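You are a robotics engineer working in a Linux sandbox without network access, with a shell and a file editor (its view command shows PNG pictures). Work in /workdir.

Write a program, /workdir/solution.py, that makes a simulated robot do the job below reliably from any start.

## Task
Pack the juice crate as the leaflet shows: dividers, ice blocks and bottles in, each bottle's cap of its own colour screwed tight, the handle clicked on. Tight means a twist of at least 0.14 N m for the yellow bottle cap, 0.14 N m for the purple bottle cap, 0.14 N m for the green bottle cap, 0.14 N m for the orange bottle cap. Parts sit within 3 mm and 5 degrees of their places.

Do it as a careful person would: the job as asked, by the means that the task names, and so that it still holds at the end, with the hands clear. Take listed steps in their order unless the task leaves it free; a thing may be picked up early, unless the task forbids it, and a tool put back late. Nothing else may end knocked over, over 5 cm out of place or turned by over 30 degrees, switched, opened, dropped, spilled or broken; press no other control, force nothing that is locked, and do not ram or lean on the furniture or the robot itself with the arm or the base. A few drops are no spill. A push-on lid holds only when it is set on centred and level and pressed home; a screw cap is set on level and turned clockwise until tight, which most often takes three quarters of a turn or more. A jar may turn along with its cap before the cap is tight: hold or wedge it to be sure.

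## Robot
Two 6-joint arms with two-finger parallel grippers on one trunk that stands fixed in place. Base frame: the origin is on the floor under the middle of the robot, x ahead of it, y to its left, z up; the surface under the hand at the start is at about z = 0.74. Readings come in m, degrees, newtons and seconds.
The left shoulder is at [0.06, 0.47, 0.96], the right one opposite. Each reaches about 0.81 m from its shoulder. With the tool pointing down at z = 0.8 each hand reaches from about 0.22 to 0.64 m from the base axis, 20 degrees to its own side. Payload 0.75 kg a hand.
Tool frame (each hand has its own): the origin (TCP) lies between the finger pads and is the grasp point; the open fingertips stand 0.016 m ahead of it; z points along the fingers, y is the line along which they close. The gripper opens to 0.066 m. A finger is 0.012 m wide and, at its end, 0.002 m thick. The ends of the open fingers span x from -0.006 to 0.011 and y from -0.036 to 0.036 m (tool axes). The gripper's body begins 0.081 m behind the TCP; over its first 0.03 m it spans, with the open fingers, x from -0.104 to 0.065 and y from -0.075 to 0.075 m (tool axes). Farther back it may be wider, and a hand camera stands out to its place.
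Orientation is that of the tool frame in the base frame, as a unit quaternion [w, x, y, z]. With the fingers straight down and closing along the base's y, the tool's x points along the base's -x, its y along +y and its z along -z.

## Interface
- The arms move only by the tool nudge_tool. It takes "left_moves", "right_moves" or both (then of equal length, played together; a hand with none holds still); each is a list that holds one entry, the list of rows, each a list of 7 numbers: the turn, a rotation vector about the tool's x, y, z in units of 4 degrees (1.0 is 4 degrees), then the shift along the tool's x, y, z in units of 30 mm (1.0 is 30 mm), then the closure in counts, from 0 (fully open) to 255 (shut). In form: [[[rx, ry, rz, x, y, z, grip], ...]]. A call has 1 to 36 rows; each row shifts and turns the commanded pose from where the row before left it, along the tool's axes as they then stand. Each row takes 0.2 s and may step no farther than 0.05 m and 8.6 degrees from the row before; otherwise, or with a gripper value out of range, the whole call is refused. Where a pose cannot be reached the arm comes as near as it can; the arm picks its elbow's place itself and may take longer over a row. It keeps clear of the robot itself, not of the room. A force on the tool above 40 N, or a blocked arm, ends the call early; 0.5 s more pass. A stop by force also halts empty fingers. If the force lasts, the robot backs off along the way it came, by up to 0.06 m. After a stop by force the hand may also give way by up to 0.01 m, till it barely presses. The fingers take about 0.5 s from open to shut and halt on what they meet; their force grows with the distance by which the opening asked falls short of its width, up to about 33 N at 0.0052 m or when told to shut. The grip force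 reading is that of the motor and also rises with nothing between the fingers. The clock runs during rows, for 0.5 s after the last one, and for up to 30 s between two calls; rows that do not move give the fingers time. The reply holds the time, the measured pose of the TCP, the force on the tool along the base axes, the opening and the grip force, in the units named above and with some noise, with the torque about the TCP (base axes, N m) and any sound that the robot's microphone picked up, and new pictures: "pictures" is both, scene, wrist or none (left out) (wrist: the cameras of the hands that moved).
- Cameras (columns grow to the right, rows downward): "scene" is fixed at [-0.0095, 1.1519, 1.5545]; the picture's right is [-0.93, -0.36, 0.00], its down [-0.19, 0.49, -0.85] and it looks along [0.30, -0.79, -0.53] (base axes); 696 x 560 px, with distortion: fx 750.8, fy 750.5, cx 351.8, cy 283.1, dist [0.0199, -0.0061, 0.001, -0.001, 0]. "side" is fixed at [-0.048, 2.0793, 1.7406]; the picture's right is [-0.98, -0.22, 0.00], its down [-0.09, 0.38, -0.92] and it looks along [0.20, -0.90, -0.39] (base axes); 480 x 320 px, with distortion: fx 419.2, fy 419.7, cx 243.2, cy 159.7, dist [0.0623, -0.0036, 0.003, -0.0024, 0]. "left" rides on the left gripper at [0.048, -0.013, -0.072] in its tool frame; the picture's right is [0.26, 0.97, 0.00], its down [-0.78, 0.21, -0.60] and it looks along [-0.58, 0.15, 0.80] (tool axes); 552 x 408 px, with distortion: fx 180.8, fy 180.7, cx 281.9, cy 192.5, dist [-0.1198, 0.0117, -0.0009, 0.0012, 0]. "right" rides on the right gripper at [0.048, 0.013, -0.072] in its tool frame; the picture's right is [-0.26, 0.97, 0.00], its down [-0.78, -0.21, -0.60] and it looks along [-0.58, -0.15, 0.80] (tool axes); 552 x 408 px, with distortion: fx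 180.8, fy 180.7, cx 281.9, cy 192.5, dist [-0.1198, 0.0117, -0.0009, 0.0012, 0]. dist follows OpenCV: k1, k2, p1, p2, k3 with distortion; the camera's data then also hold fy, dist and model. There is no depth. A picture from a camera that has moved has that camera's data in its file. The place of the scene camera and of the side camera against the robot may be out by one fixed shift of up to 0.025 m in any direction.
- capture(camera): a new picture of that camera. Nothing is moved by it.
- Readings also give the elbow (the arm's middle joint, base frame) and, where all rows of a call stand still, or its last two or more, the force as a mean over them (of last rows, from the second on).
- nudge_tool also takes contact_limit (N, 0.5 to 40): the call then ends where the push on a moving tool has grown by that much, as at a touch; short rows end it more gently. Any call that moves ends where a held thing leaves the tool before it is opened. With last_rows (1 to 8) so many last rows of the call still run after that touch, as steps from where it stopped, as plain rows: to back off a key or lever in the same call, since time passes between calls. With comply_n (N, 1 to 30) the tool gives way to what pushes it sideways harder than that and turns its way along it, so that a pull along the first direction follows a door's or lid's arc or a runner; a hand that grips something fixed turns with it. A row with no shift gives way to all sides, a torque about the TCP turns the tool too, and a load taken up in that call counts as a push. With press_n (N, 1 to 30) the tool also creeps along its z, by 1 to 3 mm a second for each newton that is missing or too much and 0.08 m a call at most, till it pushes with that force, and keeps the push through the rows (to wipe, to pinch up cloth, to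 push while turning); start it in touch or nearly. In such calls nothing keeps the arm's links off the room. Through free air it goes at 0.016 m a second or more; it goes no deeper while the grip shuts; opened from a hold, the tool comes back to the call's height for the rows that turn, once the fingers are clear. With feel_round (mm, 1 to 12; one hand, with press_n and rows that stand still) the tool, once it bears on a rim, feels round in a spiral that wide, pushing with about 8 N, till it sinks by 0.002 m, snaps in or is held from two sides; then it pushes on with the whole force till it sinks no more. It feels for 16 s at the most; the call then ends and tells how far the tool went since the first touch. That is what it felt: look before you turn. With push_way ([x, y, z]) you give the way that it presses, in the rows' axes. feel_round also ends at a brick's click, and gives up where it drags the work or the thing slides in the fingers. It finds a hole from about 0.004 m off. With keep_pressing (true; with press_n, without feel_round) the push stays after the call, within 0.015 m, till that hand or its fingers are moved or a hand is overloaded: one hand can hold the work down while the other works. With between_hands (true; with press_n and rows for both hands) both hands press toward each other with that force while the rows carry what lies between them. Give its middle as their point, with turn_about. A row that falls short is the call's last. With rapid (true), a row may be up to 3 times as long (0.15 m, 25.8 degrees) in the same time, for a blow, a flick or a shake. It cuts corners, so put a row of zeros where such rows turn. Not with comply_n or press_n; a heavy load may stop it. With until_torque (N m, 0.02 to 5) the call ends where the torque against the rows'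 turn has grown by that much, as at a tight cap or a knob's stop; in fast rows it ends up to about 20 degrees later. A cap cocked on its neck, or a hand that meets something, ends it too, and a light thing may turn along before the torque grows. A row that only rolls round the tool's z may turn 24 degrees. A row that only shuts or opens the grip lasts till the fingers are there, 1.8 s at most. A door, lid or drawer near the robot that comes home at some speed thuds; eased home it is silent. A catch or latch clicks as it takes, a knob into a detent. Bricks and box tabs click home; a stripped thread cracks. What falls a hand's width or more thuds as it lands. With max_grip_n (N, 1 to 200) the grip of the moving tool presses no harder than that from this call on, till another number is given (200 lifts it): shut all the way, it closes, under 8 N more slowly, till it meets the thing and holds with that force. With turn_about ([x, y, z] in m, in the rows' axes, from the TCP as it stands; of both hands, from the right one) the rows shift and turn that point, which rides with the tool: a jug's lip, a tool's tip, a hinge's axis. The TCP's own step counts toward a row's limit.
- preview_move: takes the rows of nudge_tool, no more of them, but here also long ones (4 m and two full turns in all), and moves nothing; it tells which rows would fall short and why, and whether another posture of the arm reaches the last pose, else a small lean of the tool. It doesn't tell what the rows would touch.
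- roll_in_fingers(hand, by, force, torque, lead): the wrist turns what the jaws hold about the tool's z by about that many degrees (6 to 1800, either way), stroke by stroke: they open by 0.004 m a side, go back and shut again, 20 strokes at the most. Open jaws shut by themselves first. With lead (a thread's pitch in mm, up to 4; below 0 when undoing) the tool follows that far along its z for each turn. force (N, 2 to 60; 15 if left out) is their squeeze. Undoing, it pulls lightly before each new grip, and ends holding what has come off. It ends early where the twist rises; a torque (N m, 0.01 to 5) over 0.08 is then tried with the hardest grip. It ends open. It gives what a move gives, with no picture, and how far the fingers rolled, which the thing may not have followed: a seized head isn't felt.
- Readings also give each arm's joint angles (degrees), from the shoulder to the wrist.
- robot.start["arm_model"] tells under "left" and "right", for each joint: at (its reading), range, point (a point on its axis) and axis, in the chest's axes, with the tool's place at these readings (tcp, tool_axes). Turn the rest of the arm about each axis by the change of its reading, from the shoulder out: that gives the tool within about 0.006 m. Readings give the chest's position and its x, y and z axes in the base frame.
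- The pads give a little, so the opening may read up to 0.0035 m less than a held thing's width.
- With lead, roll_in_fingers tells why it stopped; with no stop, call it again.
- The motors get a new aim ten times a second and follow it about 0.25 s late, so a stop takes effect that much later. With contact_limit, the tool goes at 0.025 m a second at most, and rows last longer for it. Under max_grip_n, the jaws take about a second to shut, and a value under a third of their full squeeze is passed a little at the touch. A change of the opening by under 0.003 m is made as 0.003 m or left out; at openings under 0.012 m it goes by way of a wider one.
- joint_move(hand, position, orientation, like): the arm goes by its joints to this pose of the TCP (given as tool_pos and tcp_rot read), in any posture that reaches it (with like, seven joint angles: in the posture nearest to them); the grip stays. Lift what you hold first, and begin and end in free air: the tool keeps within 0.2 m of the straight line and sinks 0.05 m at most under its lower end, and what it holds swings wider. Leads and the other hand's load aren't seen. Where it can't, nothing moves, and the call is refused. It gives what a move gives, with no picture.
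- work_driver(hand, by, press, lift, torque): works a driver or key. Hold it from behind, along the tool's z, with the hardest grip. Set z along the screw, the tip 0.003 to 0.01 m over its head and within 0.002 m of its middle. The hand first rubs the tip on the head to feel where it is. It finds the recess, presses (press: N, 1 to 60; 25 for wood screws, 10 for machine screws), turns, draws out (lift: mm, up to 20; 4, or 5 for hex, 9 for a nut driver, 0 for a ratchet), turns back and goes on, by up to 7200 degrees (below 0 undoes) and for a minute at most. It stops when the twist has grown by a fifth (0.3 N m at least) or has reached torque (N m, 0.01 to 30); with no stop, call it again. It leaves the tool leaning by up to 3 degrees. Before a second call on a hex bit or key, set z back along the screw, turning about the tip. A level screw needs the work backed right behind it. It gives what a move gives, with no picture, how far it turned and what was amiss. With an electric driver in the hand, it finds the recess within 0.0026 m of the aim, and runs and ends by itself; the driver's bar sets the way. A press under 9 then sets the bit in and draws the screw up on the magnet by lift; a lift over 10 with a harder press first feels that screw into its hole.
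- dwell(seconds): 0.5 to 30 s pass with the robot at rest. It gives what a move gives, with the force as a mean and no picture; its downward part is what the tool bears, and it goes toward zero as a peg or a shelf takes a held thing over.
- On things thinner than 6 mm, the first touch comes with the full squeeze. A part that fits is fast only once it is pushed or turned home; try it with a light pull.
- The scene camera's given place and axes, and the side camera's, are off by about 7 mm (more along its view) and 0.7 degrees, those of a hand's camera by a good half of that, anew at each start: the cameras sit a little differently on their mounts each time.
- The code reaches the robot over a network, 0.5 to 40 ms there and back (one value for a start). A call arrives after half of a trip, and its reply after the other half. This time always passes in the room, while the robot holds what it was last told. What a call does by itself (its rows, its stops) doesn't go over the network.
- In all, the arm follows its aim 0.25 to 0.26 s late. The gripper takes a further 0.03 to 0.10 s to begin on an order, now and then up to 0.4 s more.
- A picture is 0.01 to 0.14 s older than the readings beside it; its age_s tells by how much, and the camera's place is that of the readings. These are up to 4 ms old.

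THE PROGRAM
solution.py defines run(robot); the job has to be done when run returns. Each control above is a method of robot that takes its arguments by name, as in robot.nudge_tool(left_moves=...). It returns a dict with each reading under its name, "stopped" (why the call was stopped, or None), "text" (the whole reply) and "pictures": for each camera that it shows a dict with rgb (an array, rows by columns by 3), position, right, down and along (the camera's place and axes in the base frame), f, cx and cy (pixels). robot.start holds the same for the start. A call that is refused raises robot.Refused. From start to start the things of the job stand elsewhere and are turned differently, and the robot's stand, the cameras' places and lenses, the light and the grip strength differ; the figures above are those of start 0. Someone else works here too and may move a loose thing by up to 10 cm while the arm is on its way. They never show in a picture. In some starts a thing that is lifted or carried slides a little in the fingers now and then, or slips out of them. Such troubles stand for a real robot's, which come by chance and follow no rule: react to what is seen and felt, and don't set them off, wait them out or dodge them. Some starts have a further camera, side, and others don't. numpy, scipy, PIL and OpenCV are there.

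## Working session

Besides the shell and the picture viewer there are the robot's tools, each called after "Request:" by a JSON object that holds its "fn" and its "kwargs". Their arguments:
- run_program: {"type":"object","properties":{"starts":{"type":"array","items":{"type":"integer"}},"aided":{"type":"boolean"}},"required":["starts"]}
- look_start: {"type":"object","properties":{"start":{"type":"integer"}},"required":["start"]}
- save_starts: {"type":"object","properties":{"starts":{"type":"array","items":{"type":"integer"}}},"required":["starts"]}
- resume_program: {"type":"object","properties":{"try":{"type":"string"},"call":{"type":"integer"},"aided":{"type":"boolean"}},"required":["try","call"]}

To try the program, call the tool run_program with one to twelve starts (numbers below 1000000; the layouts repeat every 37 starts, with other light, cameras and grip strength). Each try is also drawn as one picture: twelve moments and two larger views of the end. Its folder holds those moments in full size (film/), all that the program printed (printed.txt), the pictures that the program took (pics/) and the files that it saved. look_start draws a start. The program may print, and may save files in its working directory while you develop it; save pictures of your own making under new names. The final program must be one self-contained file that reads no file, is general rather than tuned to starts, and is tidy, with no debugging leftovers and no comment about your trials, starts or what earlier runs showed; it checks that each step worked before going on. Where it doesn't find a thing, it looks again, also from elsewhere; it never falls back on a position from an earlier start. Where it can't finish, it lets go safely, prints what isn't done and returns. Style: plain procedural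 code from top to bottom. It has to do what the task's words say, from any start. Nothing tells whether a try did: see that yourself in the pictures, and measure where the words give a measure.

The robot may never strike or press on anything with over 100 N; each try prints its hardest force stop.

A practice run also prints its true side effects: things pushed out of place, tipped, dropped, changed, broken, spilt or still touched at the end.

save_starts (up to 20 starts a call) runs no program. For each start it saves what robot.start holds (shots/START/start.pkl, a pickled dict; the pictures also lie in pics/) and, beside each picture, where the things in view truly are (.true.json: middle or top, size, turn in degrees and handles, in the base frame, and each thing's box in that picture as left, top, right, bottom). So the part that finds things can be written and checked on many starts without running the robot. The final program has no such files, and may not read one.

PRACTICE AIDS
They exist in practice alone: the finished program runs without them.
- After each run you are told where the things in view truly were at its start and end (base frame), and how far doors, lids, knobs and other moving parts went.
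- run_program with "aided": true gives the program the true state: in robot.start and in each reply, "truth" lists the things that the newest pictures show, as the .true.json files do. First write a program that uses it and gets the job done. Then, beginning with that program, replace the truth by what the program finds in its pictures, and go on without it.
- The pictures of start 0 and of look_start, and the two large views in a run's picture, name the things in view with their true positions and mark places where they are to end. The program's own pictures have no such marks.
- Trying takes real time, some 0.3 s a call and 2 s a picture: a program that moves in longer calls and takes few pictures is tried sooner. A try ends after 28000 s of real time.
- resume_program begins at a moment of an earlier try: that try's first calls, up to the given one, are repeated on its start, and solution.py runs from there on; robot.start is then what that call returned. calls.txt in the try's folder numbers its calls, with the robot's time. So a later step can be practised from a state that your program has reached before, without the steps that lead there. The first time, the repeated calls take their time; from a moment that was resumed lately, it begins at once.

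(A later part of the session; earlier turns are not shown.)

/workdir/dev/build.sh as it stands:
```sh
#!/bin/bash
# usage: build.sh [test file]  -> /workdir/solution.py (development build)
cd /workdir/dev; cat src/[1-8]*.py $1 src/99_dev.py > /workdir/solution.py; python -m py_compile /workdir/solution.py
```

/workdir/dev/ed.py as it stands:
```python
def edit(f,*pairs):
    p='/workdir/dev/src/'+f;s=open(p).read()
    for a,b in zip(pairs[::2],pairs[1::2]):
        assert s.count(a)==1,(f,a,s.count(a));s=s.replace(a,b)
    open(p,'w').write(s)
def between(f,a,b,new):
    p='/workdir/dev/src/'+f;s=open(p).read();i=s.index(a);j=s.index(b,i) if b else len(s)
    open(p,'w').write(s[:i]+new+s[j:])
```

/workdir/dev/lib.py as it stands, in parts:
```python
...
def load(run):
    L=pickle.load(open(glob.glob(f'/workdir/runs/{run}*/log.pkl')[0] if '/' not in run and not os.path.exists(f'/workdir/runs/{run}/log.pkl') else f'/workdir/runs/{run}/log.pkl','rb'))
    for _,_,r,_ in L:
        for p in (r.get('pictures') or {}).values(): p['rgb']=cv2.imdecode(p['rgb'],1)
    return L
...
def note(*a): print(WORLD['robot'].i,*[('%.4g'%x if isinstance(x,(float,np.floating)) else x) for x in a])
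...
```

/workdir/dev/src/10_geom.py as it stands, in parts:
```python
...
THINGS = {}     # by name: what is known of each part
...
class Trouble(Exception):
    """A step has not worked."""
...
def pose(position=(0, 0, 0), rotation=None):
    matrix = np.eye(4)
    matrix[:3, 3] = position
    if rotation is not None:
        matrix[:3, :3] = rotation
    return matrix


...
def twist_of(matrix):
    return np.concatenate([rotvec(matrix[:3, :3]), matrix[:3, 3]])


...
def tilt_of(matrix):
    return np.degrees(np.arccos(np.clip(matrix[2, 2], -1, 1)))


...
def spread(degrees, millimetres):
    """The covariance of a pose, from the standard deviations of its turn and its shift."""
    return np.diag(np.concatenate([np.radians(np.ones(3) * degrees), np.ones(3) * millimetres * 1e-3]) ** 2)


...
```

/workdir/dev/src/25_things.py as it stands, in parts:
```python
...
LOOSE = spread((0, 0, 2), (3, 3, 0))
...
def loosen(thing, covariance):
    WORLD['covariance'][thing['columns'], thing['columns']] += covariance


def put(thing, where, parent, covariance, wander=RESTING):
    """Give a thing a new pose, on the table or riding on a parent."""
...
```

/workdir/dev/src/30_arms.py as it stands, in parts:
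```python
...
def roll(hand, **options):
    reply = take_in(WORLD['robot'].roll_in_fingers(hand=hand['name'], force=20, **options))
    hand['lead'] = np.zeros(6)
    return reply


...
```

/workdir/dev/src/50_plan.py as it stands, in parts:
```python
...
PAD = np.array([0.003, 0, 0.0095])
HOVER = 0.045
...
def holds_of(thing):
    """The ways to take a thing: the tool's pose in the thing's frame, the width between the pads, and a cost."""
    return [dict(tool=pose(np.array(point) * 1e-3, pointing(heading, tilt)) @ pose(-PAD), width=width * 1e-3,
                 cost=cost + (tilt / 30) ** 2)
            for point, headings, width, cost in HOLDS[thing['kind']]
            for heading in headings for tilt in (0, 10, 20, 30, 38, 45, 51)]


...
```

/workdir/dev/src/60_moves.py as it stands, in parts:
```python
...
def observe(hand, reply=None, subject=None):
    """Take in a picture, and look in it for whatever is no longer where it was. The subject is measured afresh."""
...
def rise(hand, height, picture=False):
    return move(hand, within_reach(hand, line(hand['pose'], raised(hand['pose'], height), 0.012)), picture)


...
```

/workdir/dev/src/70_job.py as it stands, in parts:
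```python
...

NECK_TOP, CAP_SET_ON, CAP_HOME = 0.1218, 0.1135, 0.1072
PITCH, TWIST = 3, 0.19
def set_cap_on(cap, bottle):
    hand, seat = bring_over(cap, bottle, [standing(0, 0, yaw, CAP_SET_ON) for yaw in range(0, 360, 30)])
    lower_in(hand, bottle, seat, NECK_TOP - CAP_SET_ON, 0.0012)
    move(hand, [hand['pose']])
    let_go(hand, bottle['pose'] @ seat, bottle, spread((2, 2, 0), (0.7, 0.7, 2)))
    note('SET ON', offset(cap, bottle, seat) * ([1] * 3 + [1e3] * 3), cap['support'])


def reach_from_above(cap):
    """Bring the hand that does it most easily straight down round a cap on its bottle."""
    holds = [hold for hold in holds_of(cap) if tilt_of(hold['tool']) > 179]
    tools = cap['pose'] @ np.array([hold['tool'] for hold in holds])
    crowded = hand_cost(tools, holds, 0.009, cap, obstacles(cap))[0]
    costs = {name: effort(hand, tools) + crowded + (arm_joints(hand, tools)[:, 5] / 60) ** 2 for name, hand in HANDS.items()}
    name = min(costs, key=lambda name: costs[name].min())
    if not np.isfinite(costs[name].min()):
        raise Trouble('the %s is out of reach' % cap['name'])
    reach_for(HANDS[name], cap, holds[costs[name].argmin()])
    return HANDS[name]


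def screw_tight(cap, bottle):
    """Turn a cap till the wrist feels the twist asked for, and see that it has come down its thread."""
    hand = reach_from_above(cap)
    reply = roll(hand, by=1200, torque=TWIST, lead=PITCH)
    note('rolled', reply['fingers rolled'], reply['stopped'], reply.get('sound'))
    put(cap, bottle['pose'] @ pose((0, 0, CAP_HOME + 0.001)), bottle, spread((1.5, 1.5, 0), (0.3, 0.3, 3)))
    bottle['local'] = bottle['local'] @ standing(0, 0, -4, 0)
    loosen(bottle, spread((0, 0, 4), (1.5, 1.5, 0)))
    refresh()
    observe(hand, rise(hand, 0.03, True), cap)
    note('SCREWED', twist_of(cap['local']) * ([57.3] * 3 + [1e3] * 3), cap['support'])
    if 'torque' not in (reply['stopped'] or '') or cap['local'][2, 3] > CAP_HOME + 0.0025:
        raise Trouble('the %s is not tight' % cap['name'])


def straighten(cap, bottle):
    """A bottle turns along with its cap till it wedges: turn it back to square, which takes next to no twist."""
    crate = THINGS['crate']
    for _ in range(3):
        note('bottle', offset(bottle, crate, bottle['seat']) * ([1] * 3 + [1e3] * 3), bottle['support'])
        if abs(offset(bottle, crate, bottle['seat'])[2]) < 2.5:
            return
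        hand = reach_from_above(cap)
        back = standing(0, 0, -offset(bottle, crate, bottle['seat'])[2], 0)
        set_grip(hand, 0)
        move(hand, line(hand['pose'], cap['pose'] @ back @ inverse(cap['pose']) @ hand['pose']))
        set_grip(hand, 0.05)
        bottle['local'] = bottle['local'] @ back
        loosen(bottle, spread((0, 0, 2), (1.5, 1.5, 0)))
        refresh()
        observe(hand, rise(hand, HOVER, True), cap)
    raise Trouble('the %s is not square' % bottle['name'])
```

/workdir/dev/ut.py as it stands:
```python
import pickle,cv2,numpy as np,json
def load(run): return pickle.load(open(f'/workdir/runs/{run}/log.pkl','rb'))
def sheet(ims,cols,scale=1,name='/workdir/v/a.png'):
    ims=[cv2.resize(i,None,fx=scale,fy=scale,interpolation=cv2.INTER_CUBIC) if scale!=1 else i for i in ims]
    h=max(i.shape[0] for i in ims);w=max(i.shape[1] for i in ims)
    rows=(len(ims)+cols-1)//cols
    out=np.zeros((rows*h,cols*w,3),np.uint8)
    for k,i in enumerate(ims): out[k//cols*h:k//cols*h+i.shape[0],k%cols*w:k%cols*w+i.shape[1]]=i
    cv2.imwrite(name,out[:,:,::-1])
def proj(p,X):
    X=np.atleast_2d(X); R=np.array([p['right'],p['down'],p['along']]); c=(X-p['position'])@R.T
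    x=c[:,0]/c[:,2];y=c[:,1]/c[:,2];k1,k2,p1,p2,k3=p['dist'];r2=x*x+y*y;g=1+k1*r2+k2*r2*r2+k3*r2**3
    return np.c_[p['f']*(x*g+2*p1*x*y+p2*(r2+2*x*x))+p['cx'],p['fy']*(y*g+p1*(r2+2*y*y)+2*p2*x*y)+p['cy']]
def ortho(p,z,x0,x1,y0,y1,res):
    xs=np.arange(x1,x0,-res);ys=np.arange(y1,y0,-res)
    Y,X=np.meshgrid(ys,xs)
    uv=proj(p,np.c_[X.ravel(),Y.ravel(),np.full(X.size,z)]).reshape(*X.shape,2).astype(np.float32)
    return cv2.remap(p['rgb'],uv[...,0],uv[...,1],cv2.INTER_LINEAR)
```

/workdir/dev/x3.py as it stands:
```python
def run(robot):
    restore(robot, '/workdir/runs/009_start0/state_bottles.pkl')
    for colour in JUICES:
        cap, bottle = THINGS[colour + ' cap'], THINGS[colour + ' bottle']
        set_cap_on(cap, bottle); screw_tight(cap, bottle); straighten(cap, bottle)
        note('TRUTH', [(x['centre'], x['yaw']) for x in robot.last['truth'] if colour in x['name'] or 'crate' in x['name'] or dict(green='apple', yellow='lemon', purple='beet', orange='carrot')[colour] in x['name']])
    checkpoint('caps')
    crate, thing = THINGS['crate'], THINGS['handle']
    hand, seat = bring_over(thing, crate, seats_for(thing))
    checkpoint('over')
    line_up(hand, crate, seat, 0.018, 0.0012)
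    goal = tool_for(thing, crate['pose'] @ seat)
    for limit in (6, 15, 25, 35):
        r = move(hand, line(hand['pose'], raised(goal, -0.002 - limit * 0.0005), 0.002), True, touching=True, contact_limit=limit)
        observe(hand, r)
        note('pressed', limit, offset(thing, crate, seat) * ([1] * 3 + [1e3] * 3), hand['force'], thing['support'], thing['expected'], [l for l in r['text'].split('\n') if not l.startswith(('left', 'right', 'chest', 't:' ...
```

```bash
cd /workdir/runs/; grep -vE " (reach|down|grip|line up|plan) " 011*/notes.txt | cut -c1-400; grep "line up" 011*/notes.txt | tail -3
```

```text
6 436s lifted 0.974 19.4 [-0.02 0.02 0.00] [0.06 0.07 -0.04]
14 450s lowered [0.3 -0.5 0.0 2.3 2.0 -0.4] [0.3 -1.3 3.5] True 0.906
15 452s lowered [0.39 -0.28 0.14 0.28 -0.12 -0.33] [-0.5 1.3 -1.5] True 1
18 456s SET ON [0.66 0.30 0.00 -0.03 -0.38 -0.87] 0.955
23 527s rolled 718 the twist at the wrist rose to the torque asked for None
24 529s SCREWED [0.3 -0.2 -0.0 -0.1 -0.0 107.3] 1
24 529s bottle [-0.0 0.0 -6.0 0.6 0.3 0.3] 0.836
33 542s bottle [-0.01 0.04 0.31 0.20 0.74 0.28] 0.74
33 542s TRUTH [([0.355, 0.008, 0.78], -108.0), ([0.31, -0.037, 0.808], -107.0), ([0.31, -0.037, 0.863], 85.0)]
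40 555s lifted 1 16.2 [0.11 0.36 0.10] [-0.49 -0.27 0.82]
48 569s lowered [-0.26 -0.02 0.26 0.35 -0.08 -0.45] [-2.0 -2.0 -1.4] True 1
51 573s SET ON [-0.32 0.10 -0.00 -0.20 -0.02 -0.36] 0.949
57 672s rolled 609 None None
58 673s SCREWED [0.0 -0.1 0.0 -0.0 -0.1 108.8] 0.908
13 447s line up 0.283 [0.1 0.1 0.3 -0.1 -0.1 9.1] 1 0.739
41 561s line up 4.41 [0.1 1.0 -0.5 -3.4 2.5 27.4] 1 0.97
47 567s line up 1.05 [0.1 0.1 -0.2 0.7 -0.6 11.1] 1 0.945
```

```bash
cd /workdir/dev; python - <<'E'
from lib import *
L=load('011_start0')
for i in (23,57): r=L[i][2];print(L[i][1],r['strokes'],r['fingers rolled'],r['right_joint angles'],L[i-1][2]['right_joint angles'],r['text'][r['text'].index('fingers rolled'):])
from ed import *
edit('70_job.py',"    holds = [hold for hold in holds_of(cap) if tilt_of(hold['tool']) > 179]\n",
"    holds = [dict(hold, tool=hold['tool'] @ pose((PAD[0], 0, 0.001))) for hold in holds_of(cap)\n             if tilt_of(hold['tool']) > 179]\n",
"""    reply = roll(hand, by=1200, torque=TWIST, lead=PITCH)
    note('rolled', reply['fingers rolled'], reply['stopped'], reply.get('sound'))
""","""    for _ in range(3):
        reply = roll(hand, by=900, torque=TWIST, lead=PITCH)
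        note('rolled', reply['fingers rolled'], reply['strokes'], reply['stopped'], reply.get('sound'))
        if reply['stopped']:
            break
""")
E
./build.sh x3.py
```

```text
{'hand': 'right', 'force': 20, 'by': 1200, 'torque': 0.19, 'lead': 3} 7 718.0 [59.8, 34.4, 0.0, 76.1, 0.3, 69.9, 15.2] [59.6, 34.2, 0.0, 74.6, 0.1, 70.7, -0.4] fingers rolled: 718.0
strokes: 7
stopped: the twist at the wrist rose to the torque asked for
{'hand': 'right', 'force': 20, 'by': 1200, 'torque': 0.19, 'lead': 3} 6 609.0 [53.2, 37.8, 0.0, 70.4, 0.7, 71.9, 172.7] [53.3, 38.2, 0.0, 67.8, 0.5, 74.7, 11.6] fingers rolled: 609.0
strokes: 6
```

Request:
{"fn": "resume_program", "kwargs": {"try": "009_start0", "call": 227, "aided": true}}

```text
start 0: the program ran to its end; ended at 816 s after 103 calls; force stops 0; side effects: none; picture: runs/012_start0/film.png
truly, at the start (base frame, m): juice crate middle [0.516, -0.005, 0.78], turned -179.0 degrees; short divider middle [0.463, 0.234, 0.775], turned -105.0 degrees; short divider middle [0.504, 0.223, 0.775], turned -105.0 degrees; long divider middle [0.544, 0.211, 0.775], turned -105.0 degrees; ice block middle [0.533, 0.524, 0.792], turned -147.0 degrees; ice block middle [0.309, 0.42, 0.792], turned 22.0 degrees; lemon juice bottle middle [0.514, -0.182, 0.8], turned 7.0 degrees; beetroot juice bottle middle [0.403, -0.352, 0.8], turned -16.0 degrees; apple juice bottle middle [0.591, -0.408, 0.8], turned -127.0 degrees; carrot juice bottle middle [0.33, -0.298, 0.8], turned -168.0 degrees; yellow bottle cap middle [0.319, -0.062, 0.748], turned 84.0 degrees; purple bottle cap middle [0.399, -0.191, 0.748], turned 66.0 degrees; green bottle cap middle [0.359, 0.22, 0.748], turned -174.0 degrees; orange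 bottle cap middle [0.479, -0.404, 0.748], turned 169.0 degrees; carrying handle middle [0.566, 0.362, 0.804], turned -7.0 degrees; divider rack middle [0.504, 0.223, 0.751], turned -105.0 degrees
truly, at the end (base frame, m): juice crate middle [0.347, 0.004, 0.78], turned -110.0 degrees; short divider middle [0.357, 0.03, 0.777], turned -20.0 degrees; short divider middle [0.338, -0.022, 0.777], turned -20.0 degrees; long divider middle [0.347, 0.004, 0.777], turned -110.0 degrees; ice block middle [0.322, 0.012, 0.8], turned 160.0 degrees; ice block middle [0.376, -0.008, 0.8], turned 70.0 degrees; lemon juice bottle middle [0.355, -0.059, 0.808], turned -20.0 degrees; beetroot juice bottle middle [0.394, 0.048, 0.808], turned 71.0 degrees; apple juice bottle middle [0.3, -0.039, 0.808], turned -110.0 degrees; carrot juice bottle middle [0.339, 0.067, 0.808], turned -109.0 degrees; yellow bottle cap middle [0.355, -0.059, 0.864], turned 101.0 degrees; purple bottle cap middle [0.394, 0.048, 0.863], turned 20.0 degrees; green bottle cap middle [0.3, -0.039, 0.863], turned 83.0 degrees; orange bottle cap middle [0.479, -0.404, 0.748], turned 169.0 degrees; carrying handle middle [0.566, 0.362, 0.804], turned -7.0 degrees; divider rack middle [0.501, 0.224, 0.751], turned -106.0 degrees
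Traceback (most recent call last):
  File "solution.py", line 1805, in run
    try: _run(R)
         ~~~~^^^
  File "solution.py", line 1762, in run
    set_cap_on(cap, bottle); screw_tight(cap, bottle); straighten(cap, bottle)
                             ~~~~~~~~~~~^^^^^^^^^^^^^
  File "solution.py", line 1737, in screw_tight
    raise Trouble('the %s is not tight' % cap['name'])
<run_path>.Trouble: the purple cap is not tight

calls 105 wall 339
```

```bash
cd /workdir/runs/; grep -vE " (reach|down|grip|line up|plan|SET ON) " 012*/notes.txt | cut -c1-400; grep "line up" 012*/notes.txt | tail -3
```

```text
6 436s lifted 0.975 19.1 [0.03 -0.81 -0.01] [0.24 0.15 0.49]
12 448s lowered [-0.0 -0.5 0.1 1.5 -0.3 7.3] [-1.7 2.1 -0.2] True 1
25 462s lowered [-0.0 -0.1 0.3 2.3 1.9 -0.1] [-1.2 2.1 2.7] True 0.907
26 464s lowered [0.4 -0.4 -0.3 1.0 0.6 -0.4] [-1.6 1.4 1.0] True 0.955
34 540s rolled 719 7 the twist at the wrist rose to the torque asked for None
35 542s SCREWED [-0.0 -0.4 0.0 -0.1 0.0 106.6] 0.889
35 542s bottle [-0.1 -0.1 -5.4 0.7 0.5 0.2] 0.722
44 555s bottle [-0.1 -0.1 0.2 0.4 1.4 0.2] 0.79
44 555s TRUTH [([0.354, 0.008, 0.78], -107.0), ([0.31, -0.037, 0.808], -107.0), ([0.31, -0.037, 0.863], 86.0)]
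50 568s lifted 1 18.2 [0.04 -0.47 -0.13] [0.06 -0.31 0.90]
59 582s lowered [0.4 -0.3 -0.1 0.8 1.8 6.9] [-0.30 -0.30 -0.40] True 1
65 590s lowered [0.35 -0.16 -0.28 0.23 -0.18 -0.69] [-1.5 -1.6 -0.9] True 1
74 676s rolled 739 7 the twist at the wrist rose to the torque asked for None
75 677s SCREWED [-0.2 -0.0 0.0 0.0 0.0 107.1] 1
75 677s bottle [0.0 -0.0 -5.7 0.2 -0.1 0.5] 0.961
82 689s bottle [0.03 -0.01 -0.23 0.62 -0.10 0.50] 0.926
82 689s TRUTH [([0.347, 0.004, 0.78], -110.0), ([0.355, -0.06, 0.808], -20.0), ([0.355, -0.06, 0.864], 101.0)]
87 701s lifted 1 22.4 [0.02 -0.15 -0.02] [-0.06 0.35 0.44]
94 712s lowered [-0.7 -0.1 0.5 0.6 -1.3 2.0] [-3.0 -4.8 -2.8] True 0.947
103 816s SCREWED [0.3 0.4 -0.0 0.1 -0.1 108.1] 1
64 587s line up 0.501 [-0.0 -0.1 0.2 0.3 0.3 12.1] 0.993 0.896
88 705s line up 3.42 [0.3 0.3 0.2 -1.4 -2.9 30.8] 0.866 0.742
93 710s line up 0.966 [0.0 -0.1 0.0 0.0 1.0 12.1] 1 0.864
```

```bash
cd /workdir/dev; sed -n '/94 712s/,$p' ../runs/012*/notes.txt | cut -c1-200; python - <<'E'
from lib import *
L=load('012_start0')
for i in range(len(L)-1):
    if L[i][0]=='roll_in_fingers': n=L[i][1]['hand'];r=L[i][2];print(i,n,r['t']-L[i-1][2]['t'],r['strokes'],r['fingers rolled'],L[i-1][2][n+'_joint angles'][-1],r[n+'_joint angles'][-1],repr(r['text'][r['text'].index('strokes'):]))
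E
```

```text
94 712s lowered [-0.7 -0.1 0.5 0.6 -1.3 2.0] [-3.0 -4.8 -2.8] True 0.947
97 717s SET ON [0.2 0.3 0.0 -0.1 -0.8 -2.9] 0.857
99 726s reach purple cap left support 0.27 18.5 off 0.864 0.537
101 730s down [-0.5 -0.5 1.2] None
102 815s rolled 721 6 the grip shut on nothing None
103 816s SCREWED [0.3 0.4 -0.0 0.1 -0.1 108.1] 1
34 right 59.200000000000045 7 719.0 -0.5 13.5 'strokes: 7\nstopped: the twist at the wrist rose to the torque asked for'
74 right 74.10000000000002 7 739.0 26.3 -6.6 'strokes: 7\nstopped: the twist at the wrist rose to the torque asked for'
102 left 85.29999999999995 6 721.0 4.6 -8.1 'strokes: 6\nstopped: the grip shut on nothing'
```

```bash
cd /workdir/dev; python - <<'E'
from ed import *
between('70_job.py','def screw_tight','def straighten','''def screw_tight(cap, bottle):
    """Turn a cap till the wrist feels the twist asked for, and see that it has come down its thread."""
    for _ in range(4):
        hand = reach_from_above(cap)
        reply = roll(hand, by=900, torque=TWIST, lead=PITCH)
        note('rolled', reply['fingers rolled'], reply['strokes'], reply['stopped'], reply.get('sound'))
        height = max(cap['local'][2, 3] - reply['fingers rolled'] / 360 * PITCH * 1e-3, CAP_HOME)
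        put(cap, bottle['pose'] @ pose((0, 0, height)), bottle, spread((1.5, 1.5, 0), (0.3, 0.3, 2)))
        loosen(bottle, spread((0, 0, 5), (1.5, 1.5, 0)))
        loosen(THINGS['crate'], LOOSE)
        observe(hand, rise(hand, HOVER, True), cap)
        note('SCREWED', twist_of(cap['local']) * ([57.3] * 3 + [1e3] * 3), cap['support'])
        if 'torque' in (reply['stopped'] or '') and cap['local'][2, 3] < CAP_HOME + 0.0025:
            return
    raise Trouble('the %s is not tight' % cap['name'])


''')
edit('70_job.py',"spread((2, 2, 0), (0.7, 0.7, 2)))","spread((2, 2, 0), (0.5, 0.5, 0.8)))","0.1218, 0.1135, 0.1072","0.1218, 0.1132, 0.1072")
s=open('x3.py').read();a=s.index("    for colour");b=s.index("    crate, thing");open('x4.py','w').write(s[:a]+s[b:])
E
./build.sh x4.py
```

```text
(no output)
```

Request:
{"fn": "resume_program", "kwargs": {"try": "009_start0", "call": 227, "aided": true}}

```text
start 0: the program ran to its end; ended at 458 s after 16 calls; force stops 0; side effects: jc handle is still touched; picture: runs/013_start0/film.png
truly, at the start (base frame, m): juice crate middle [0.516, -0.005, 0.78], turned -179.0 degrees; short divider middle [0.463, 0.234, 0.775], turned -105.0 degrees; short divider middle [0.504, 0.223, 0.775], turned -105.0 degrees; long divider middle [0.544, 0.211, 0.775], turned -105.0 degrees; ice block middle [0.533, 0.524, 0.792], turned -147.0 degrees; ice block middle [0.309, 0.42, 0.792], turned 22.0 degrees; lemon juice bottle middle [0.514, -0.182, 0.8], turned 7.0 degrees; beetroot juice bottle middle [0.403, -0.352, 0.8], turned -16.0 degrees; apple juice bottle middle [0.591, -0.408, 0.8], turned -127.0 degrees; carrot juice bottle middle [0.33, -0.298, 0.8], turned -168.0 degrees; yellow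 bottle cap middle [0.319, -0.062, 0.748], turned 84.0 degrees; purple bottle cap middle [0.399, -0.191, 0.748], turned 66.0 degrees; green bottle cap middle [0.359, 0.22, 0.748], turned -174.0 degrees; orange bottle cap middle [0.479, -0.404, 0.748], turned 169.0 degrees; carrying handle middle [0.566, 0.362, 0.804], turned -7.0 degrees; divider rack middle [0.504, 0.223, 0.751], turned -105.0 degrees
truly, at the end (base frame, m): juice crate middle [0.356, 0.005, 0.78], turned -104.0 degrees; short divider middle [0.364, 0.033, 0.777], turned -14.0 degrees; short divider middle [0.35, -0.022, 0.777], turned -15.0 degrees; long divider middle [0.357, 0.005, 0.777], turned -104.0 degrees; ice block middle [0.33, 0.01, 0.8], turned 165.0 degrees; ice block middle [0.386, -0.005, 0.8], turned 75.0 degrees; lemon juice bottle middle [0.372, -0.056, 0.808], turned -15.0 degrees; beetroot juice bottle middle [0.399, 0.055, 0.808], turned 75.0 degrees; apple juice bottle middle [0.317, -0.041, 0.808], turned -104.0 degrees; carrot juice bottle middle [0.344, 0.068, 0.808], turned -103.0 degrees; yellow bottle cap middle [0.357, -0.465, 0.748], turned 85.0 degrees; purple bottle cap middle [0.399, -0.191, 0.748], turned 66.0 degrees; green bottle cap middle [0.359, 0.22, 0.748], turned -174.0 degrees; orange bottle cap middle [0.479, -0.404, 0.748], turned 169.0 degrees; carrying handle middle [0.357, 0.005, 0.87], turned -105.0 degrees; divider rack middle [0.501, 0.224, 0.751], turned -106.0 degrees
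calls 18 wall 32
```

```bash
cd /workdir/runs/; cut -c1-330 013*/notes.txt
```

```text
0 422s plan handle ('left', np.float64(0.6), 20, [])
2 430s reach handle left support 0.932 165 off 1.44 0.173
4 434s down [1.4 0.4 0.7] None
7 436s grip 21.4 [-1.2 -0.9 -0.4]
8 438s lifted 0.984 87.9 [-0.29 0.39 -0.08] [-0.31 -0.57 0.38]
9 444s CHECKPOINT over
9 444s line up 2.59 [1.2 -0.2 0.1 0.2 2.4 86.0] 0.942 0.903
12 447s line up 0.904 [0.1 0.1 0.3 -0.6 -0.1 17.1] 0.917 0.893
13 449s pressed 6 [0.1 0.1 0.2 -3.9 0.5 10.9] [-0.2 1.0 -3.6] 0.849 80.7 [] [([0.354, 0.009, 0.78], -104.0, 0), ([0.355, 0.009, 0.879], -104.0, 1), ([0.777, 0.014, 0.873], -100.0, 0)]
14 452s pressed 15 [0.1 0.5 0.0 -3.1 1.0 3.7] [-1.1 3.0 6.5] 0.871 55.5 [] [([0.354, 0.009, 0.78], -104.0, 0), ([0.355, 0.007, 0.872], -104.0, 1), ([0.777, 0.014, 0.873], -100.0, 0)]
15 455s pressed 25 [0.8 0.2 -0.0 -2.8 2.1 1.8] [-2.7 7.0 20.2] 0.834 53.9 ['heard: snap'] [([0.356, 0.007, 0.78], -104.0, 0), ([0.356, 0.006, 0.87], -105.0, 0), ([0.777, 0.014, 0.873], -100.0, 0)]
16 458s pressed 35 [1.5 0.3 -0.3 -2.9 3.2 2.0] [-6.4 10.8 21.1] 0.851 73.4 [] [([0.356, 0.005, 0.78], -104.0, 0), ([0.357, 0.005, 0.87], -105.0, 0), ([0.777, 0.014, 0.873], -100.0, 0)]
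```

```bash
cd /workdir/dev; ls; wc -l src/*; cat build.sh; cat src/10_geom.py src/15_shapes.py
```

```text
base0.py
build.sh
conv.py
dim.pkl
dim2.pkl
dim_old.pkl
ed.py
lab.py
lib.py
mock.py
parts
shapes_dev.py
src
t1.py
t10.py
t11.py
t12.py
t13.py
t14.py
t15.py
t2.py
t3.py
t4.py
t5.py
t6.py
t7.py
t8.py
t9.py
tools15.pkl
tools15b.pkl
truth15b.pkl
truths.pkl
ut.py
vw.py
x1.py
x2.py
x3.py
x4.py
  111 src/10_geom.py
  123 src/15_shapes.py
  185 src/20_see.py
  333 src/25_things.py
  186 src/30_arms.py
  103 src/40_survey.py
  253 src/50_plan.py
  211 src/60_moves.py
  250 src/70_job.py
   36 src/99_dev.py
 1791 total
#!/bin/bash
# usage: build.sh [test file]  -> /workdir/solution.py (development build)
cd /workdir/dev; cat src/[1-8]*.py $1 src/99_dev.py > /workdir/solution.py; python -m py_compile /workdir/solution.py
"""Packs the juice crate: dividers, ice blocks, bottles, caps and handle.

The hand cameras find every part by its colour and measure it by fitting a model to its edges. The same
fits calibrate the arms as they go. Lengths are in metres and angles in degrees; a pose is a 4 x 4 matrix.
"""
import cv2
import numpy as np
from scipy.linalg import block_diag
from scipy.spatial.transform import Rotation

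TABLE = 0.74
AHEAD, ACROSS, UP = np.eye(3)

HANDS = {}      # by name: what is known of each arm
THINGS = {}     # by name: what is known of each part
WORLD = {}      # the robot, the table, and the covariance of all estimates


class Trouble(Exception):
    """A step has not worked."""


# ---------------------------------------------------------------- poses

def pose(position=(0, 0, 0), rotation=None):
    matrix = np.eye(4)
    matrix[:3, 3] = position
    if rotation is not None:
        matrix[:3, :3] = rotation
    return matrix


def turn(axis, degrees):
    return cv2.Rodrigues(np.asarray(axis, float) * np.radians(degrees))[0]


def rotvec(rotation):
    return Rotation.from_matrix(rotation).as_rotvec()


def standing(x, y, yaw, z=TABLE):
    return pose((x, y, z), turn(UP, yaw))


def pointing(heading, tilt):
    """The turn of a tool that points down, but for a tilt toward the heading."""
    return turn(UP, heading) @ turn(ACROSS, 180 - tilt)


def raised(poses, height):
    return pose((0, 0, height)) @ poses


def inverse(matrix):
    return np.linalg.inv(matrix)


def apply(matrix, points):
    return np.asarray(points, float) @ matrix[:3, :3].T + matrix[:3, 3]


def twisted(twist):
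    """The pose for a turn (radians) and a shift, given as six numbers."""
    return pose(twist[3:], cv2.Rodrigues(np.array(twist[:3], float))[0])


def twist_of(matrix):
    return np.concatenate([rotvec(matrix[:3, :3]), matrix[:3, 3]])


def apart(first, second):
    """The distance and the angle between two poses."""
    twist = twist_of(inverse(first) @ second)
    return np.linalg.norm(twist[3:]), np.degrees(np.linalg.norm(twist[:3]))


def yaw_of(matrix):
    return np.degrees(np.arctan2(matrix[1, 0], matrix[0, 0]))


def tilt_of(matrix):
    return np.degrees(np.arccos(np.clip(matrix[2, 2], -1, 1)))


def upright(matrix, z=TABLE):
    return standing(*matrix[:2, 3], yaw_of(matrix), z)


def wrap(angle, period=360.0):
    return (angle + period / 2) % period - period / 2


def unit(vectors):
    return vectors / np.maximum(np.linalg.norm(vectors, axis=-1, keepdims=True), 1e-12)


def ramp(values, low, high):
    return np.clip((values - low) / (high - low), 0, 1)


def spread(degrees, millimetres):
    """The covariance of a pose, from the standard deviations of its turn and its shift."""
    return np.diag(np.concatenate([np.radians(np.ones(3) * degrees), np.ones(3) * millimetres * 1e-3]) ** 2)


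def respread(covariance, frame):
    """The covariance of a pose, told for a frame that rides on it."""
    rotation = frame[:3, :3].T
    carry = np.block([[rotation, np.zeros((3, 3))], [rotation @ np.cross(np.eye(3), frame[:3, 3]).T, rotation]])
    return carry @ covariance @ carry.T


# ---------------------------------------------------------------- shapes, given in millimetres

def ring(half_x, half_y, radius, z, centre=(0, 0), steps=4):
    """The outline of a rounded rectangle."""
    angles = (np.arange(4 * steps) + 0.5) * np.pi / 2 / steps
    ways = np.c_[np.cos(angles), np.sin(angles)]
    corners = np.sign(ways) * [half_x - radius, half_y - radius]
    outline = corners + ways * radius * 2 / (1 + np.cos(np.pi / 4 / steps)) + centre
    return np.c_[outline, np.full(len(outline), z)]


def rectangle(xs, ys, z):
    return ring(np.ptp(xs) / 2, np.ptp(ys) / 2, 0, z, (np.mean(xs), np.mean(ys)), 1)


def loft(rings, colour):
    """A convex solid through rings that lie one over the other."""
    here = np.array(rings) * 1e-3
    onward = np.roll(here, -1, 1)
    sides = unit(np.cross(onward[:-1] - here[:-1] + onward[1:] - here[1:],
                          here[1:] - here[:-1] + onward[1:] - onward[:-1]))
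    lid = np.tile(UP, (1, here.shape[1], 1))
    faces = np.concatenate([-lid, sides, lid])
    edges = np.concatenate([np.stack([here, onward, faces[:-1], faces[1:]], 2).reshape(-1, 4, 3),
                            np.stack([here[:-1], here[1:], np.roll(sides, 1, 1), sides], 2).reshape(-1, 4, 3)])
    corners = here.reshape(-1, 3)
    normals = np.vstack([sides.reshape(-1, 3), UP, -UP])
    centre = (corners.min(0) + corners.max(0)) / 2
    return dict(normals=normals, offsets=(corners @ normals.T).max(0), edges=edges, colour=colour,
                centre=centre, radius=np.linalg.norm(corners - centre, axis=1).max())


def box(xs, ys, zs, colour):
    return loft([rectangle(xs, ys, z) for z in zs], colour)


def cylinder(radius, zs, colour, centre=(0, 0), steps=6):
    return loft([ring(radius, radius, radius, z, centre, steps) for z in zs], colour)


def square(profile, colour):
    return loft([ring(half, half, radius, z) for half, radius, z in profile], colour)


def placed(solid, frame):
    """A solid moved to a frame."""
    normals, edges = solid['normals'] @ frame[:3, :3].T, solid['edges'] @ frame[:3, :3].T
    edges[:, :2] += frame[:3, 3]
    return dict(solid, normals=normals, offsets=solid['offsets'] + normals @ frame[:3, 3], edges=edges,
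                centre=apply(frame, solid['centre']))


def shape(solids, spacing=0.003):
    """Solids, with points all along their edges."""
    edges = np.concatenate([solid['edges'] for solid in solids])
    owners = np.concatenate([np.full(len(solid['edges']), i) for i, solid in enumerate(solids)])
    lengths = np.linalg.norm(edges[:, 1] - edges[:, 0], axis=1)
    counts = np.maximum(1, np.round(lengths / spacing)).astype(int)
    share = np.concatenate([(np.arange(n) + 0.5) / n for n in counts])[:, None]
    start, end, first, second = np.repeat(edges, counts, 0).transpose(1, 0, 2)
    return dict(solids=solids, points=start + share * (end - start), tangents=unit(end - start), first=first,
                second=second, lengths=np.repeat(lengths / counts, counts), owners=np.repeat(owners, counts))


def crate_solids():
    solids = [box((-87.2, 87.2), (-58.6, 58.6), (0, 8), 'wood')]
    for side in (-1, 1):
        liner = (side * 54.6, side * 58.6)
        solids += [box((-93.2, 93.2), (side * 58.6, side * 64.6), (0, 66), 'wood'),
                   box((side * 87.2, side * 93.2), (-58.6, 58.6), (0, 66), 'wood'),
                   box((side * 93.2, side * 115.3), (-13.8, 13.8), (0, 66), 'wood'),
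                   cylinder(4, (66, 80), 'steel', (side * 104, 0), 2),
                   box((-25.5, 25.5), liner, (8, 66), 'wood')]
        for end in (-1, 1):
            solids += [box((end * 31.5, end * 87.2), liner, (8, 66), 'wood'),
                       box((side * 83.2, side * 87.2), (end * 3, end * 54.6), (8, 66), 'wood')]
    return solids


def divider_solids(cuts, slot):
    """A board with slots between every other pair of cuts; slot is the range of heights left standing there."""
    return [box(cuts[i:i + 2], (-2.55, 2.55), slot if i % 2 else (0, 58), 'teal') for i in range(len(cuts) - 1)]


def rack_solids():
    ridges = [box((-50, 50), (side * near, side * far), (6, 21.5), 'wood')
              for side in (-1, 1) for near, far in ((3.5, 38.5), (45.5, 62.3))]
    return [box((-50, 50), (-62.3, 62.3), (0, 6), 'wood')] + ridges


def ice_solids():
    return [square(((22, 8.5, 0), (23.5, 10, 2), (23.5, 10, 92.6), (18.7, 5.2, 97.2)), 'blue'),
            cylinder(8.1, (97.2, 103.3), 'white', steps=4)]


def bottle_solids(colour):
    body = ((21.8, 9.3, 0), (24, 9.7, 3), (24, 9.7, 90.2), (22.7, 10, 95.9), (20.3, 11.8, 101.3), (16.2, 16.1, 104.4))
    neck = ((16.1, 104.4), (16.1, 119.3), (15, 121.8))
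    return [square(body, colour), loft([ring(radius, radius, radius, z, steps=6) for radius, z in neck], 'white')]


def handle_solids():
    solids = [box((-114, 114), (-10.2, 10.2), (111, 128), 'wood')]
    for side in (-104, 104):
        solids += [cylinder(9.8, (16, 111), 'wood', (side, 0)), cylinder(12, (0, 16), 'steel', (side, 0))]
    return solids


def finger_solids(width):
    """Both fingers in the tool's frame."""
    solids = []
    for side in (-1, 1):
        def section(xs, ys, z):
            return rectangle(xs, side * (np.array(ys) + width * 500), z)
        knuckle = section((-20.65, 18.33), (5.32, 25.35), -36)
        bulge = cylinder(10.11, sorted(-side * (np.array([7.92, 26.92]) + width * 500)), 'dark', (16.79, -49.34), 5)
        solids += [loft([knuckle, section((-1.54, 8.18), (0, 1.94), 16.04)], 'dark'),
                   loft([section((-27.32, 18.33), (7.31, 25.35), -54.58), knuckle], 'dark'),
                   loft([section((-19.25, 18.57), (7.92, 27.44), z) for z in (-69.57, -54.58)], 'dark'),
                   placed(bulge, pose(rotation=turn(AHEAD, 90)))]
    return solids
```

```bash
cd /workdir/dev; cat src/20_see.py
```

```text
# ---------------------------------------------------------------- pictures

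# Hue, its half range and the least saturation of each colour.
COLOURS = dict(wood=(31, 9, 0.36), orange=(24, 8, 0.36), yellow=(51, 10, 0.36), green=(85, 18, 0.2),
               teal=(172, 24, 0.16), blue=(209, 14, 0.3), purple=(-33, 24, 0.15))


def develop(picture, tint, camera):
    """A picture made ready for measuring."""
    view = {key: picture[key] for key in ('f', 'fy', 'cx', 'cy', 'dist')}
    view['rgb'] = picture['rgb'].astype(np.float32) / tint.astype(np.float32)
    view['hsv'] = cv2.split(cv2.cvtColor(cv2.GaussianBlur(view['rgb'], (0, 0), 0.6), cv2.COLOR_RGB2HSV))
    view.update(maps={}, camera=camera, hand=None, free=np.ones(view['rgb'].shape[:2], bool))
    return view


def colour_map(view, colour):
    """How much each pixel looks like a colour, from 0 to 1."""
    if colour not in view['maps']:
        hue, saturation, value = view['hsv']
        if colour == 'white':
            result = ramp(saturation, 0.3, 0.15) * ramp(value, 15, 30)
        elif colour == 'dark':
            result = ramp(value, 105, 70) * ramp(saturation, 0.35, 0.2)
        else:
            middle, half_range, pale = COLOURS[colour]
            result = (ramp(np.abs(wrap(hue - middle)), half_range * 1.6, half_range)
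                      * ramp(saturation, pale * 0.55, pale * 1.1) * ramp(value, 10, 20))
        view['maps'][colour] = result.astype(np.float32)
    return view['maps'][colour]


def project(view, points):
    """Pixels of points, and whether they are in the picture."""
    local = (points - view['camera'][:3, 3]) @ view['camera'][:3, :3]
    depth = np.maximum(local[:, 2], 1e-3)
    x, y = local[:, 0] / depth, local[:, 1] / depth
    k1, k2, p1, p2, k3 = view['dist']
    r2 = np.minimum(x * x + y * y, 9.0)
    gain = 1 + r2 * (k1 + r2 * (k2 + r2 * k3))
    u = view['f'] * (x * gain + 2 * p1 * x * y + p2 * (r2 + 2 * x * x)) + view['cx']
    v = view['fy'] * (y * gain + p1 * (r2 + 2 * y * y) + 2 * p2 * x * y) + view['cy']
    rows, columns = view['free'].shape
    inside = (local[:, 2] > 0.01) & (r2 < 4.5) & (u > 3) & (v > 3) & (u < columns - 4) & (v < rows - 4)
    return np.c_[u, v], inside


def in_sight(view, points, free=None):
    """Pixels of points, and whether they are in the picture and not behind the hand."""
    pixels, inside = project(view, points)
    columns, rows = np.round(pixels * inside[:, None]).astype(int).T
    return pixels, inside & (view['free'] if free is None else free)[rows, columns]


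def pixel_slopes(view, points):
    """How the pixels of points change as the points move: n x 2 x 3."""
    pixels = project(view, points)[0]
    return np.stack([(project(view, points + step)[0] - pixels) / 1e-5 for step in np.eye(3) * 1e-5], 2)


def sample(image, pixels):
    pixels = np.asarray(pixels, np.float32)
    return cv2.remap(image, pixels[..., 0], pixels[..., 1], cv2.INTER_LINEAR, borderMode=cv2.BORDER_REPLICATE)


def silhouette(view, things, margin):
    """The pixels that things cover, with a margin."""
    mask = np.zeros(view['free'].shape, np.uint8)
    for thing in things:
        pixels, inside = project(view, apply(thing['pose'], thing['shape']['points']))
        for owner in np.unique(thing['shape']['owners'][inside]):
            corners = np.clip(pixels[thing['shape']['owners'] == owner], -3000, 3000).astype(np.int32)
            cv2.fillConvexPoly(mask, cv2.convexHull(corners), 1)
    return cv2.dilate(mask, np.ones((2 * margin + 1,) * 2)) > 0


def cast(origin, targets, things):
    """Rays from origin through targets: where each first meets a thing (1 is its target), with colour and normal."""
    reach = np.full(len(targets), np.inf)
    colours = np.full(len(targets), 'none', object)
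    normals = np.zeros((len(targets), 3))
    for thing in things:
        rotation = thing['pose'][:3, :3]
        start = (origin - thing['pose'][:3, 3]) @ rotation
        ways = (targets - origin) @ rotation
        units = unit(ways)
        for solid in thing['shape']['solids']:
            offset = solid['centre'] - start
            near = np.flatnonzero(offset @ offset - (units @ offset) ** 2 < solid['radius'] ** 2)
            if not len(near):
                continue
            rates = ways[near] @ solid['normals'].T
            crossings = (solid['offsets'] - solid['normals'] @ start) / np.where(rates == 0, 1e-12, rates)
            entries = np.where(rates < 0, crossings, -np.inf)
            entry, leaving = entries.max(1), np.where(rates < 0, np.inf, crossings).min(1)
            met = (entry < leaving) & (entry > 0) & (entry < reach[near])
            rays = near[met]
            reach[rays], colours[rays] = entry[met], solid['colour']
            normals[rays] = solid['normals'][entries[met].argmax(1)] @ rotation.T
    return reach, colours, normals


def visible_edges(view, thing, scenery):
    """Points on the edges that a thing should show in a picture, with the colours to either side."""
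    model, rotation = thing['shape'], thing['pose'][:3, :3]
    eye = view['camera'][:3, 3]
    points = apply(thing['pose'], model['points'])
    sight = unit(points - eye) @ rotation
    first, second = -np.sum(model['first'] * sight, 1), -np.sum(model['second'] * sight, 1)
    crease = (np.minimum(first, second) > 0) & (np.sum(model['first'] * model['second'], 1) < 0.5)
    chosen = np.flatnonzero((first * second < 0) | crease)
    chosen = chosen[in_sight(view, points[chosen])[1]]
    if len(chosen) < 3:
        return None
    points = points[chosen]
    across = unit(np.cross(sight[chosen], model['tangents'][chosen]))
    across *= np.sign(np.sum(across * (model['first'] + model['second'])[chosen], 1) + 1e-9)[:, None]
    across = across @ rotation.T
    distance = np.linalg.norm(points - eye, axis=1)
    aside = across * (distance * 1.2 / view['f'])[:, None]
    reach, colours, normals = cast(eye, np.concatenate([points, points - aside, points + aside]), scenery)
    reach, colours, normals = reach.reshape(3, -1), colours.reshape(3, -1), normals.reshape(3, -1, 3)
    gap = np.abs(np.minimum(reach[1], 9) - np.minimum(reach[2], 9)) * distance
    shows = (colours[1] != colours[2]) | (np.sum(normals[1] * normals[2], 1) < 0.6) | (gap > 0.03)
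    keep = shows & ((1 - reach[0]) * distance < 0.0005) & (colours[1] != 'steel')
    keep &= np.isin(colours[1], [solid['colour'] for solid in model['solids']])
    if keep.sum() < 3:
        return None
    facing = np.sum(normals[1] * unit(eye - points), 1)
    return dict(index=chosen[keep], across=across[keep], inner=colours[1][keep], outer=colours[2][keep],
                clearness=0.15 + 0.85 * ramp(facing[keep], 0.2, 0.4))


def likeness(view, colours, pixels):
    """How much each row of pixels looks like its colour, from 0 to 1."""
    result = np.zeros(pixels.shape[:2], np.float32)
    for colour in set(colours) - {'none', 'steel'}:
        rows = colours == colour
        result[rows] = sample(colour_map(view, colour), pixels[rows])
    return result


def find_edges(view, thing, edges, search):
    """Look across each expected edge for the real one, up to search pixels away."""
    model = thing['shape']
    points = apply(thing['pose'], model['points'][edges['index']])
    pixels, slopes = project(view, points)[0], pixel_slopes(view, points)
    along = np.einsum('nij,nj->ni', slopes, model['tangents'][edges['index']] @ thing['pose'][:3, :3].T)
    size = np.minimum(np.linalg.norm(along, axis=1) * model['lengths'][edges['index']] / 3, 1)
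    along = unit(along)
    normal = np.c_[-along[:, 1], along[:, 0]]
    normal *= np.sign(np.einsum('ni,nij,nj->n', normal, slopes, edges['across']))[:, None]
    offsets = np.arange(-round(2 * search) - 5, round(2 * search) + 6) / 2
    line = pixels[:, None] + offsets[None, :, None] * normal[:, None]
    profile = sum(sample(view['rgb'], line + along[:, None] * side) for side in (-1, 0, 1)) / 3
    change = np.linalg.norm(profile[:, 3:] + profile[:, 2:-1] - profile[:, 1:-2] - profile[:, :-3], axis=2)
    change = (change[:, 1:] + change[:, :-1]) / 4
    before, middle, after = change[:, 2:-4], change[:, 3:-3], change[:, 4:-2]
    inner, outer = likeness(view, edges['inner'], line), likeness(view, edges['outer'], line)
    within, beyond = slice(1, -9), slice(9, -1)
    plain = (edges['inner'] == edges['outer']) | (edges['inner'] == 'white') & (edges['outer'] == 'none')
    fall = np.maximum(inner[:, within] - inner[:, beyond], 0)
    rise = np.maximum(outer[:, beyond] - outer[:, within], 0) * inner[:, within]
    shading = 0.5 * inner[:, within] * inner[:, beyond] * (search <= 3)
    strength = middle / (middle + 0.12 * profile[:, 5:-5].mean(2) + 5)
    score = np.where(plain[:, None], shading, np.maximum(fall, rise)) * strength
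    score *= (middle >= before) * (middle > after) * np.exp(-0.5 * (offsets[5:-5] / search) ** 2)
    score *= sample(view['free'].astype(np.uint8), line[:, 5:-5])
    rows, best = np.arange(len(points)), score.argmax(1)
    before, middle, after = before[rows, best], middle[rows, best], after[rows, best]
    found = score[rows, best] > 0.1
    shift = offsets[5:-5][best] + 0.25 * (after - before) / np.maximum(2 * middle - before - after, 1e-6)
    weight = found * np.minimum(score[rows, best] * 2.5, 1) * size * np.where(plain, 0.4, 1)
    return dict(thing=thing, index=edges['index'], normal=normal, target=np.sum(normal * pixels, 1) + shift * found,
                counts=size * ~plain * edges['clearness'], weight=weight, search=search,
                filled=np.where(edges['inner'] == 'white', outer.max(1), inner[:, offsets < 0].max(1)))


def edge_errors(view, match):
    """Distances in pixels from the found edges, the points, and how the distances grow as the points move."""
    points = apply(match['thing']['pose'], match['thing']['shape']['points'][match['index']])
    errors = np.sum(match['normal'] * project(view, points)[0], 1) - match['target']
    return errors, points, np.einsum('ni,nij->nj', match['normal'], pixel_slopes(view, points))
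```

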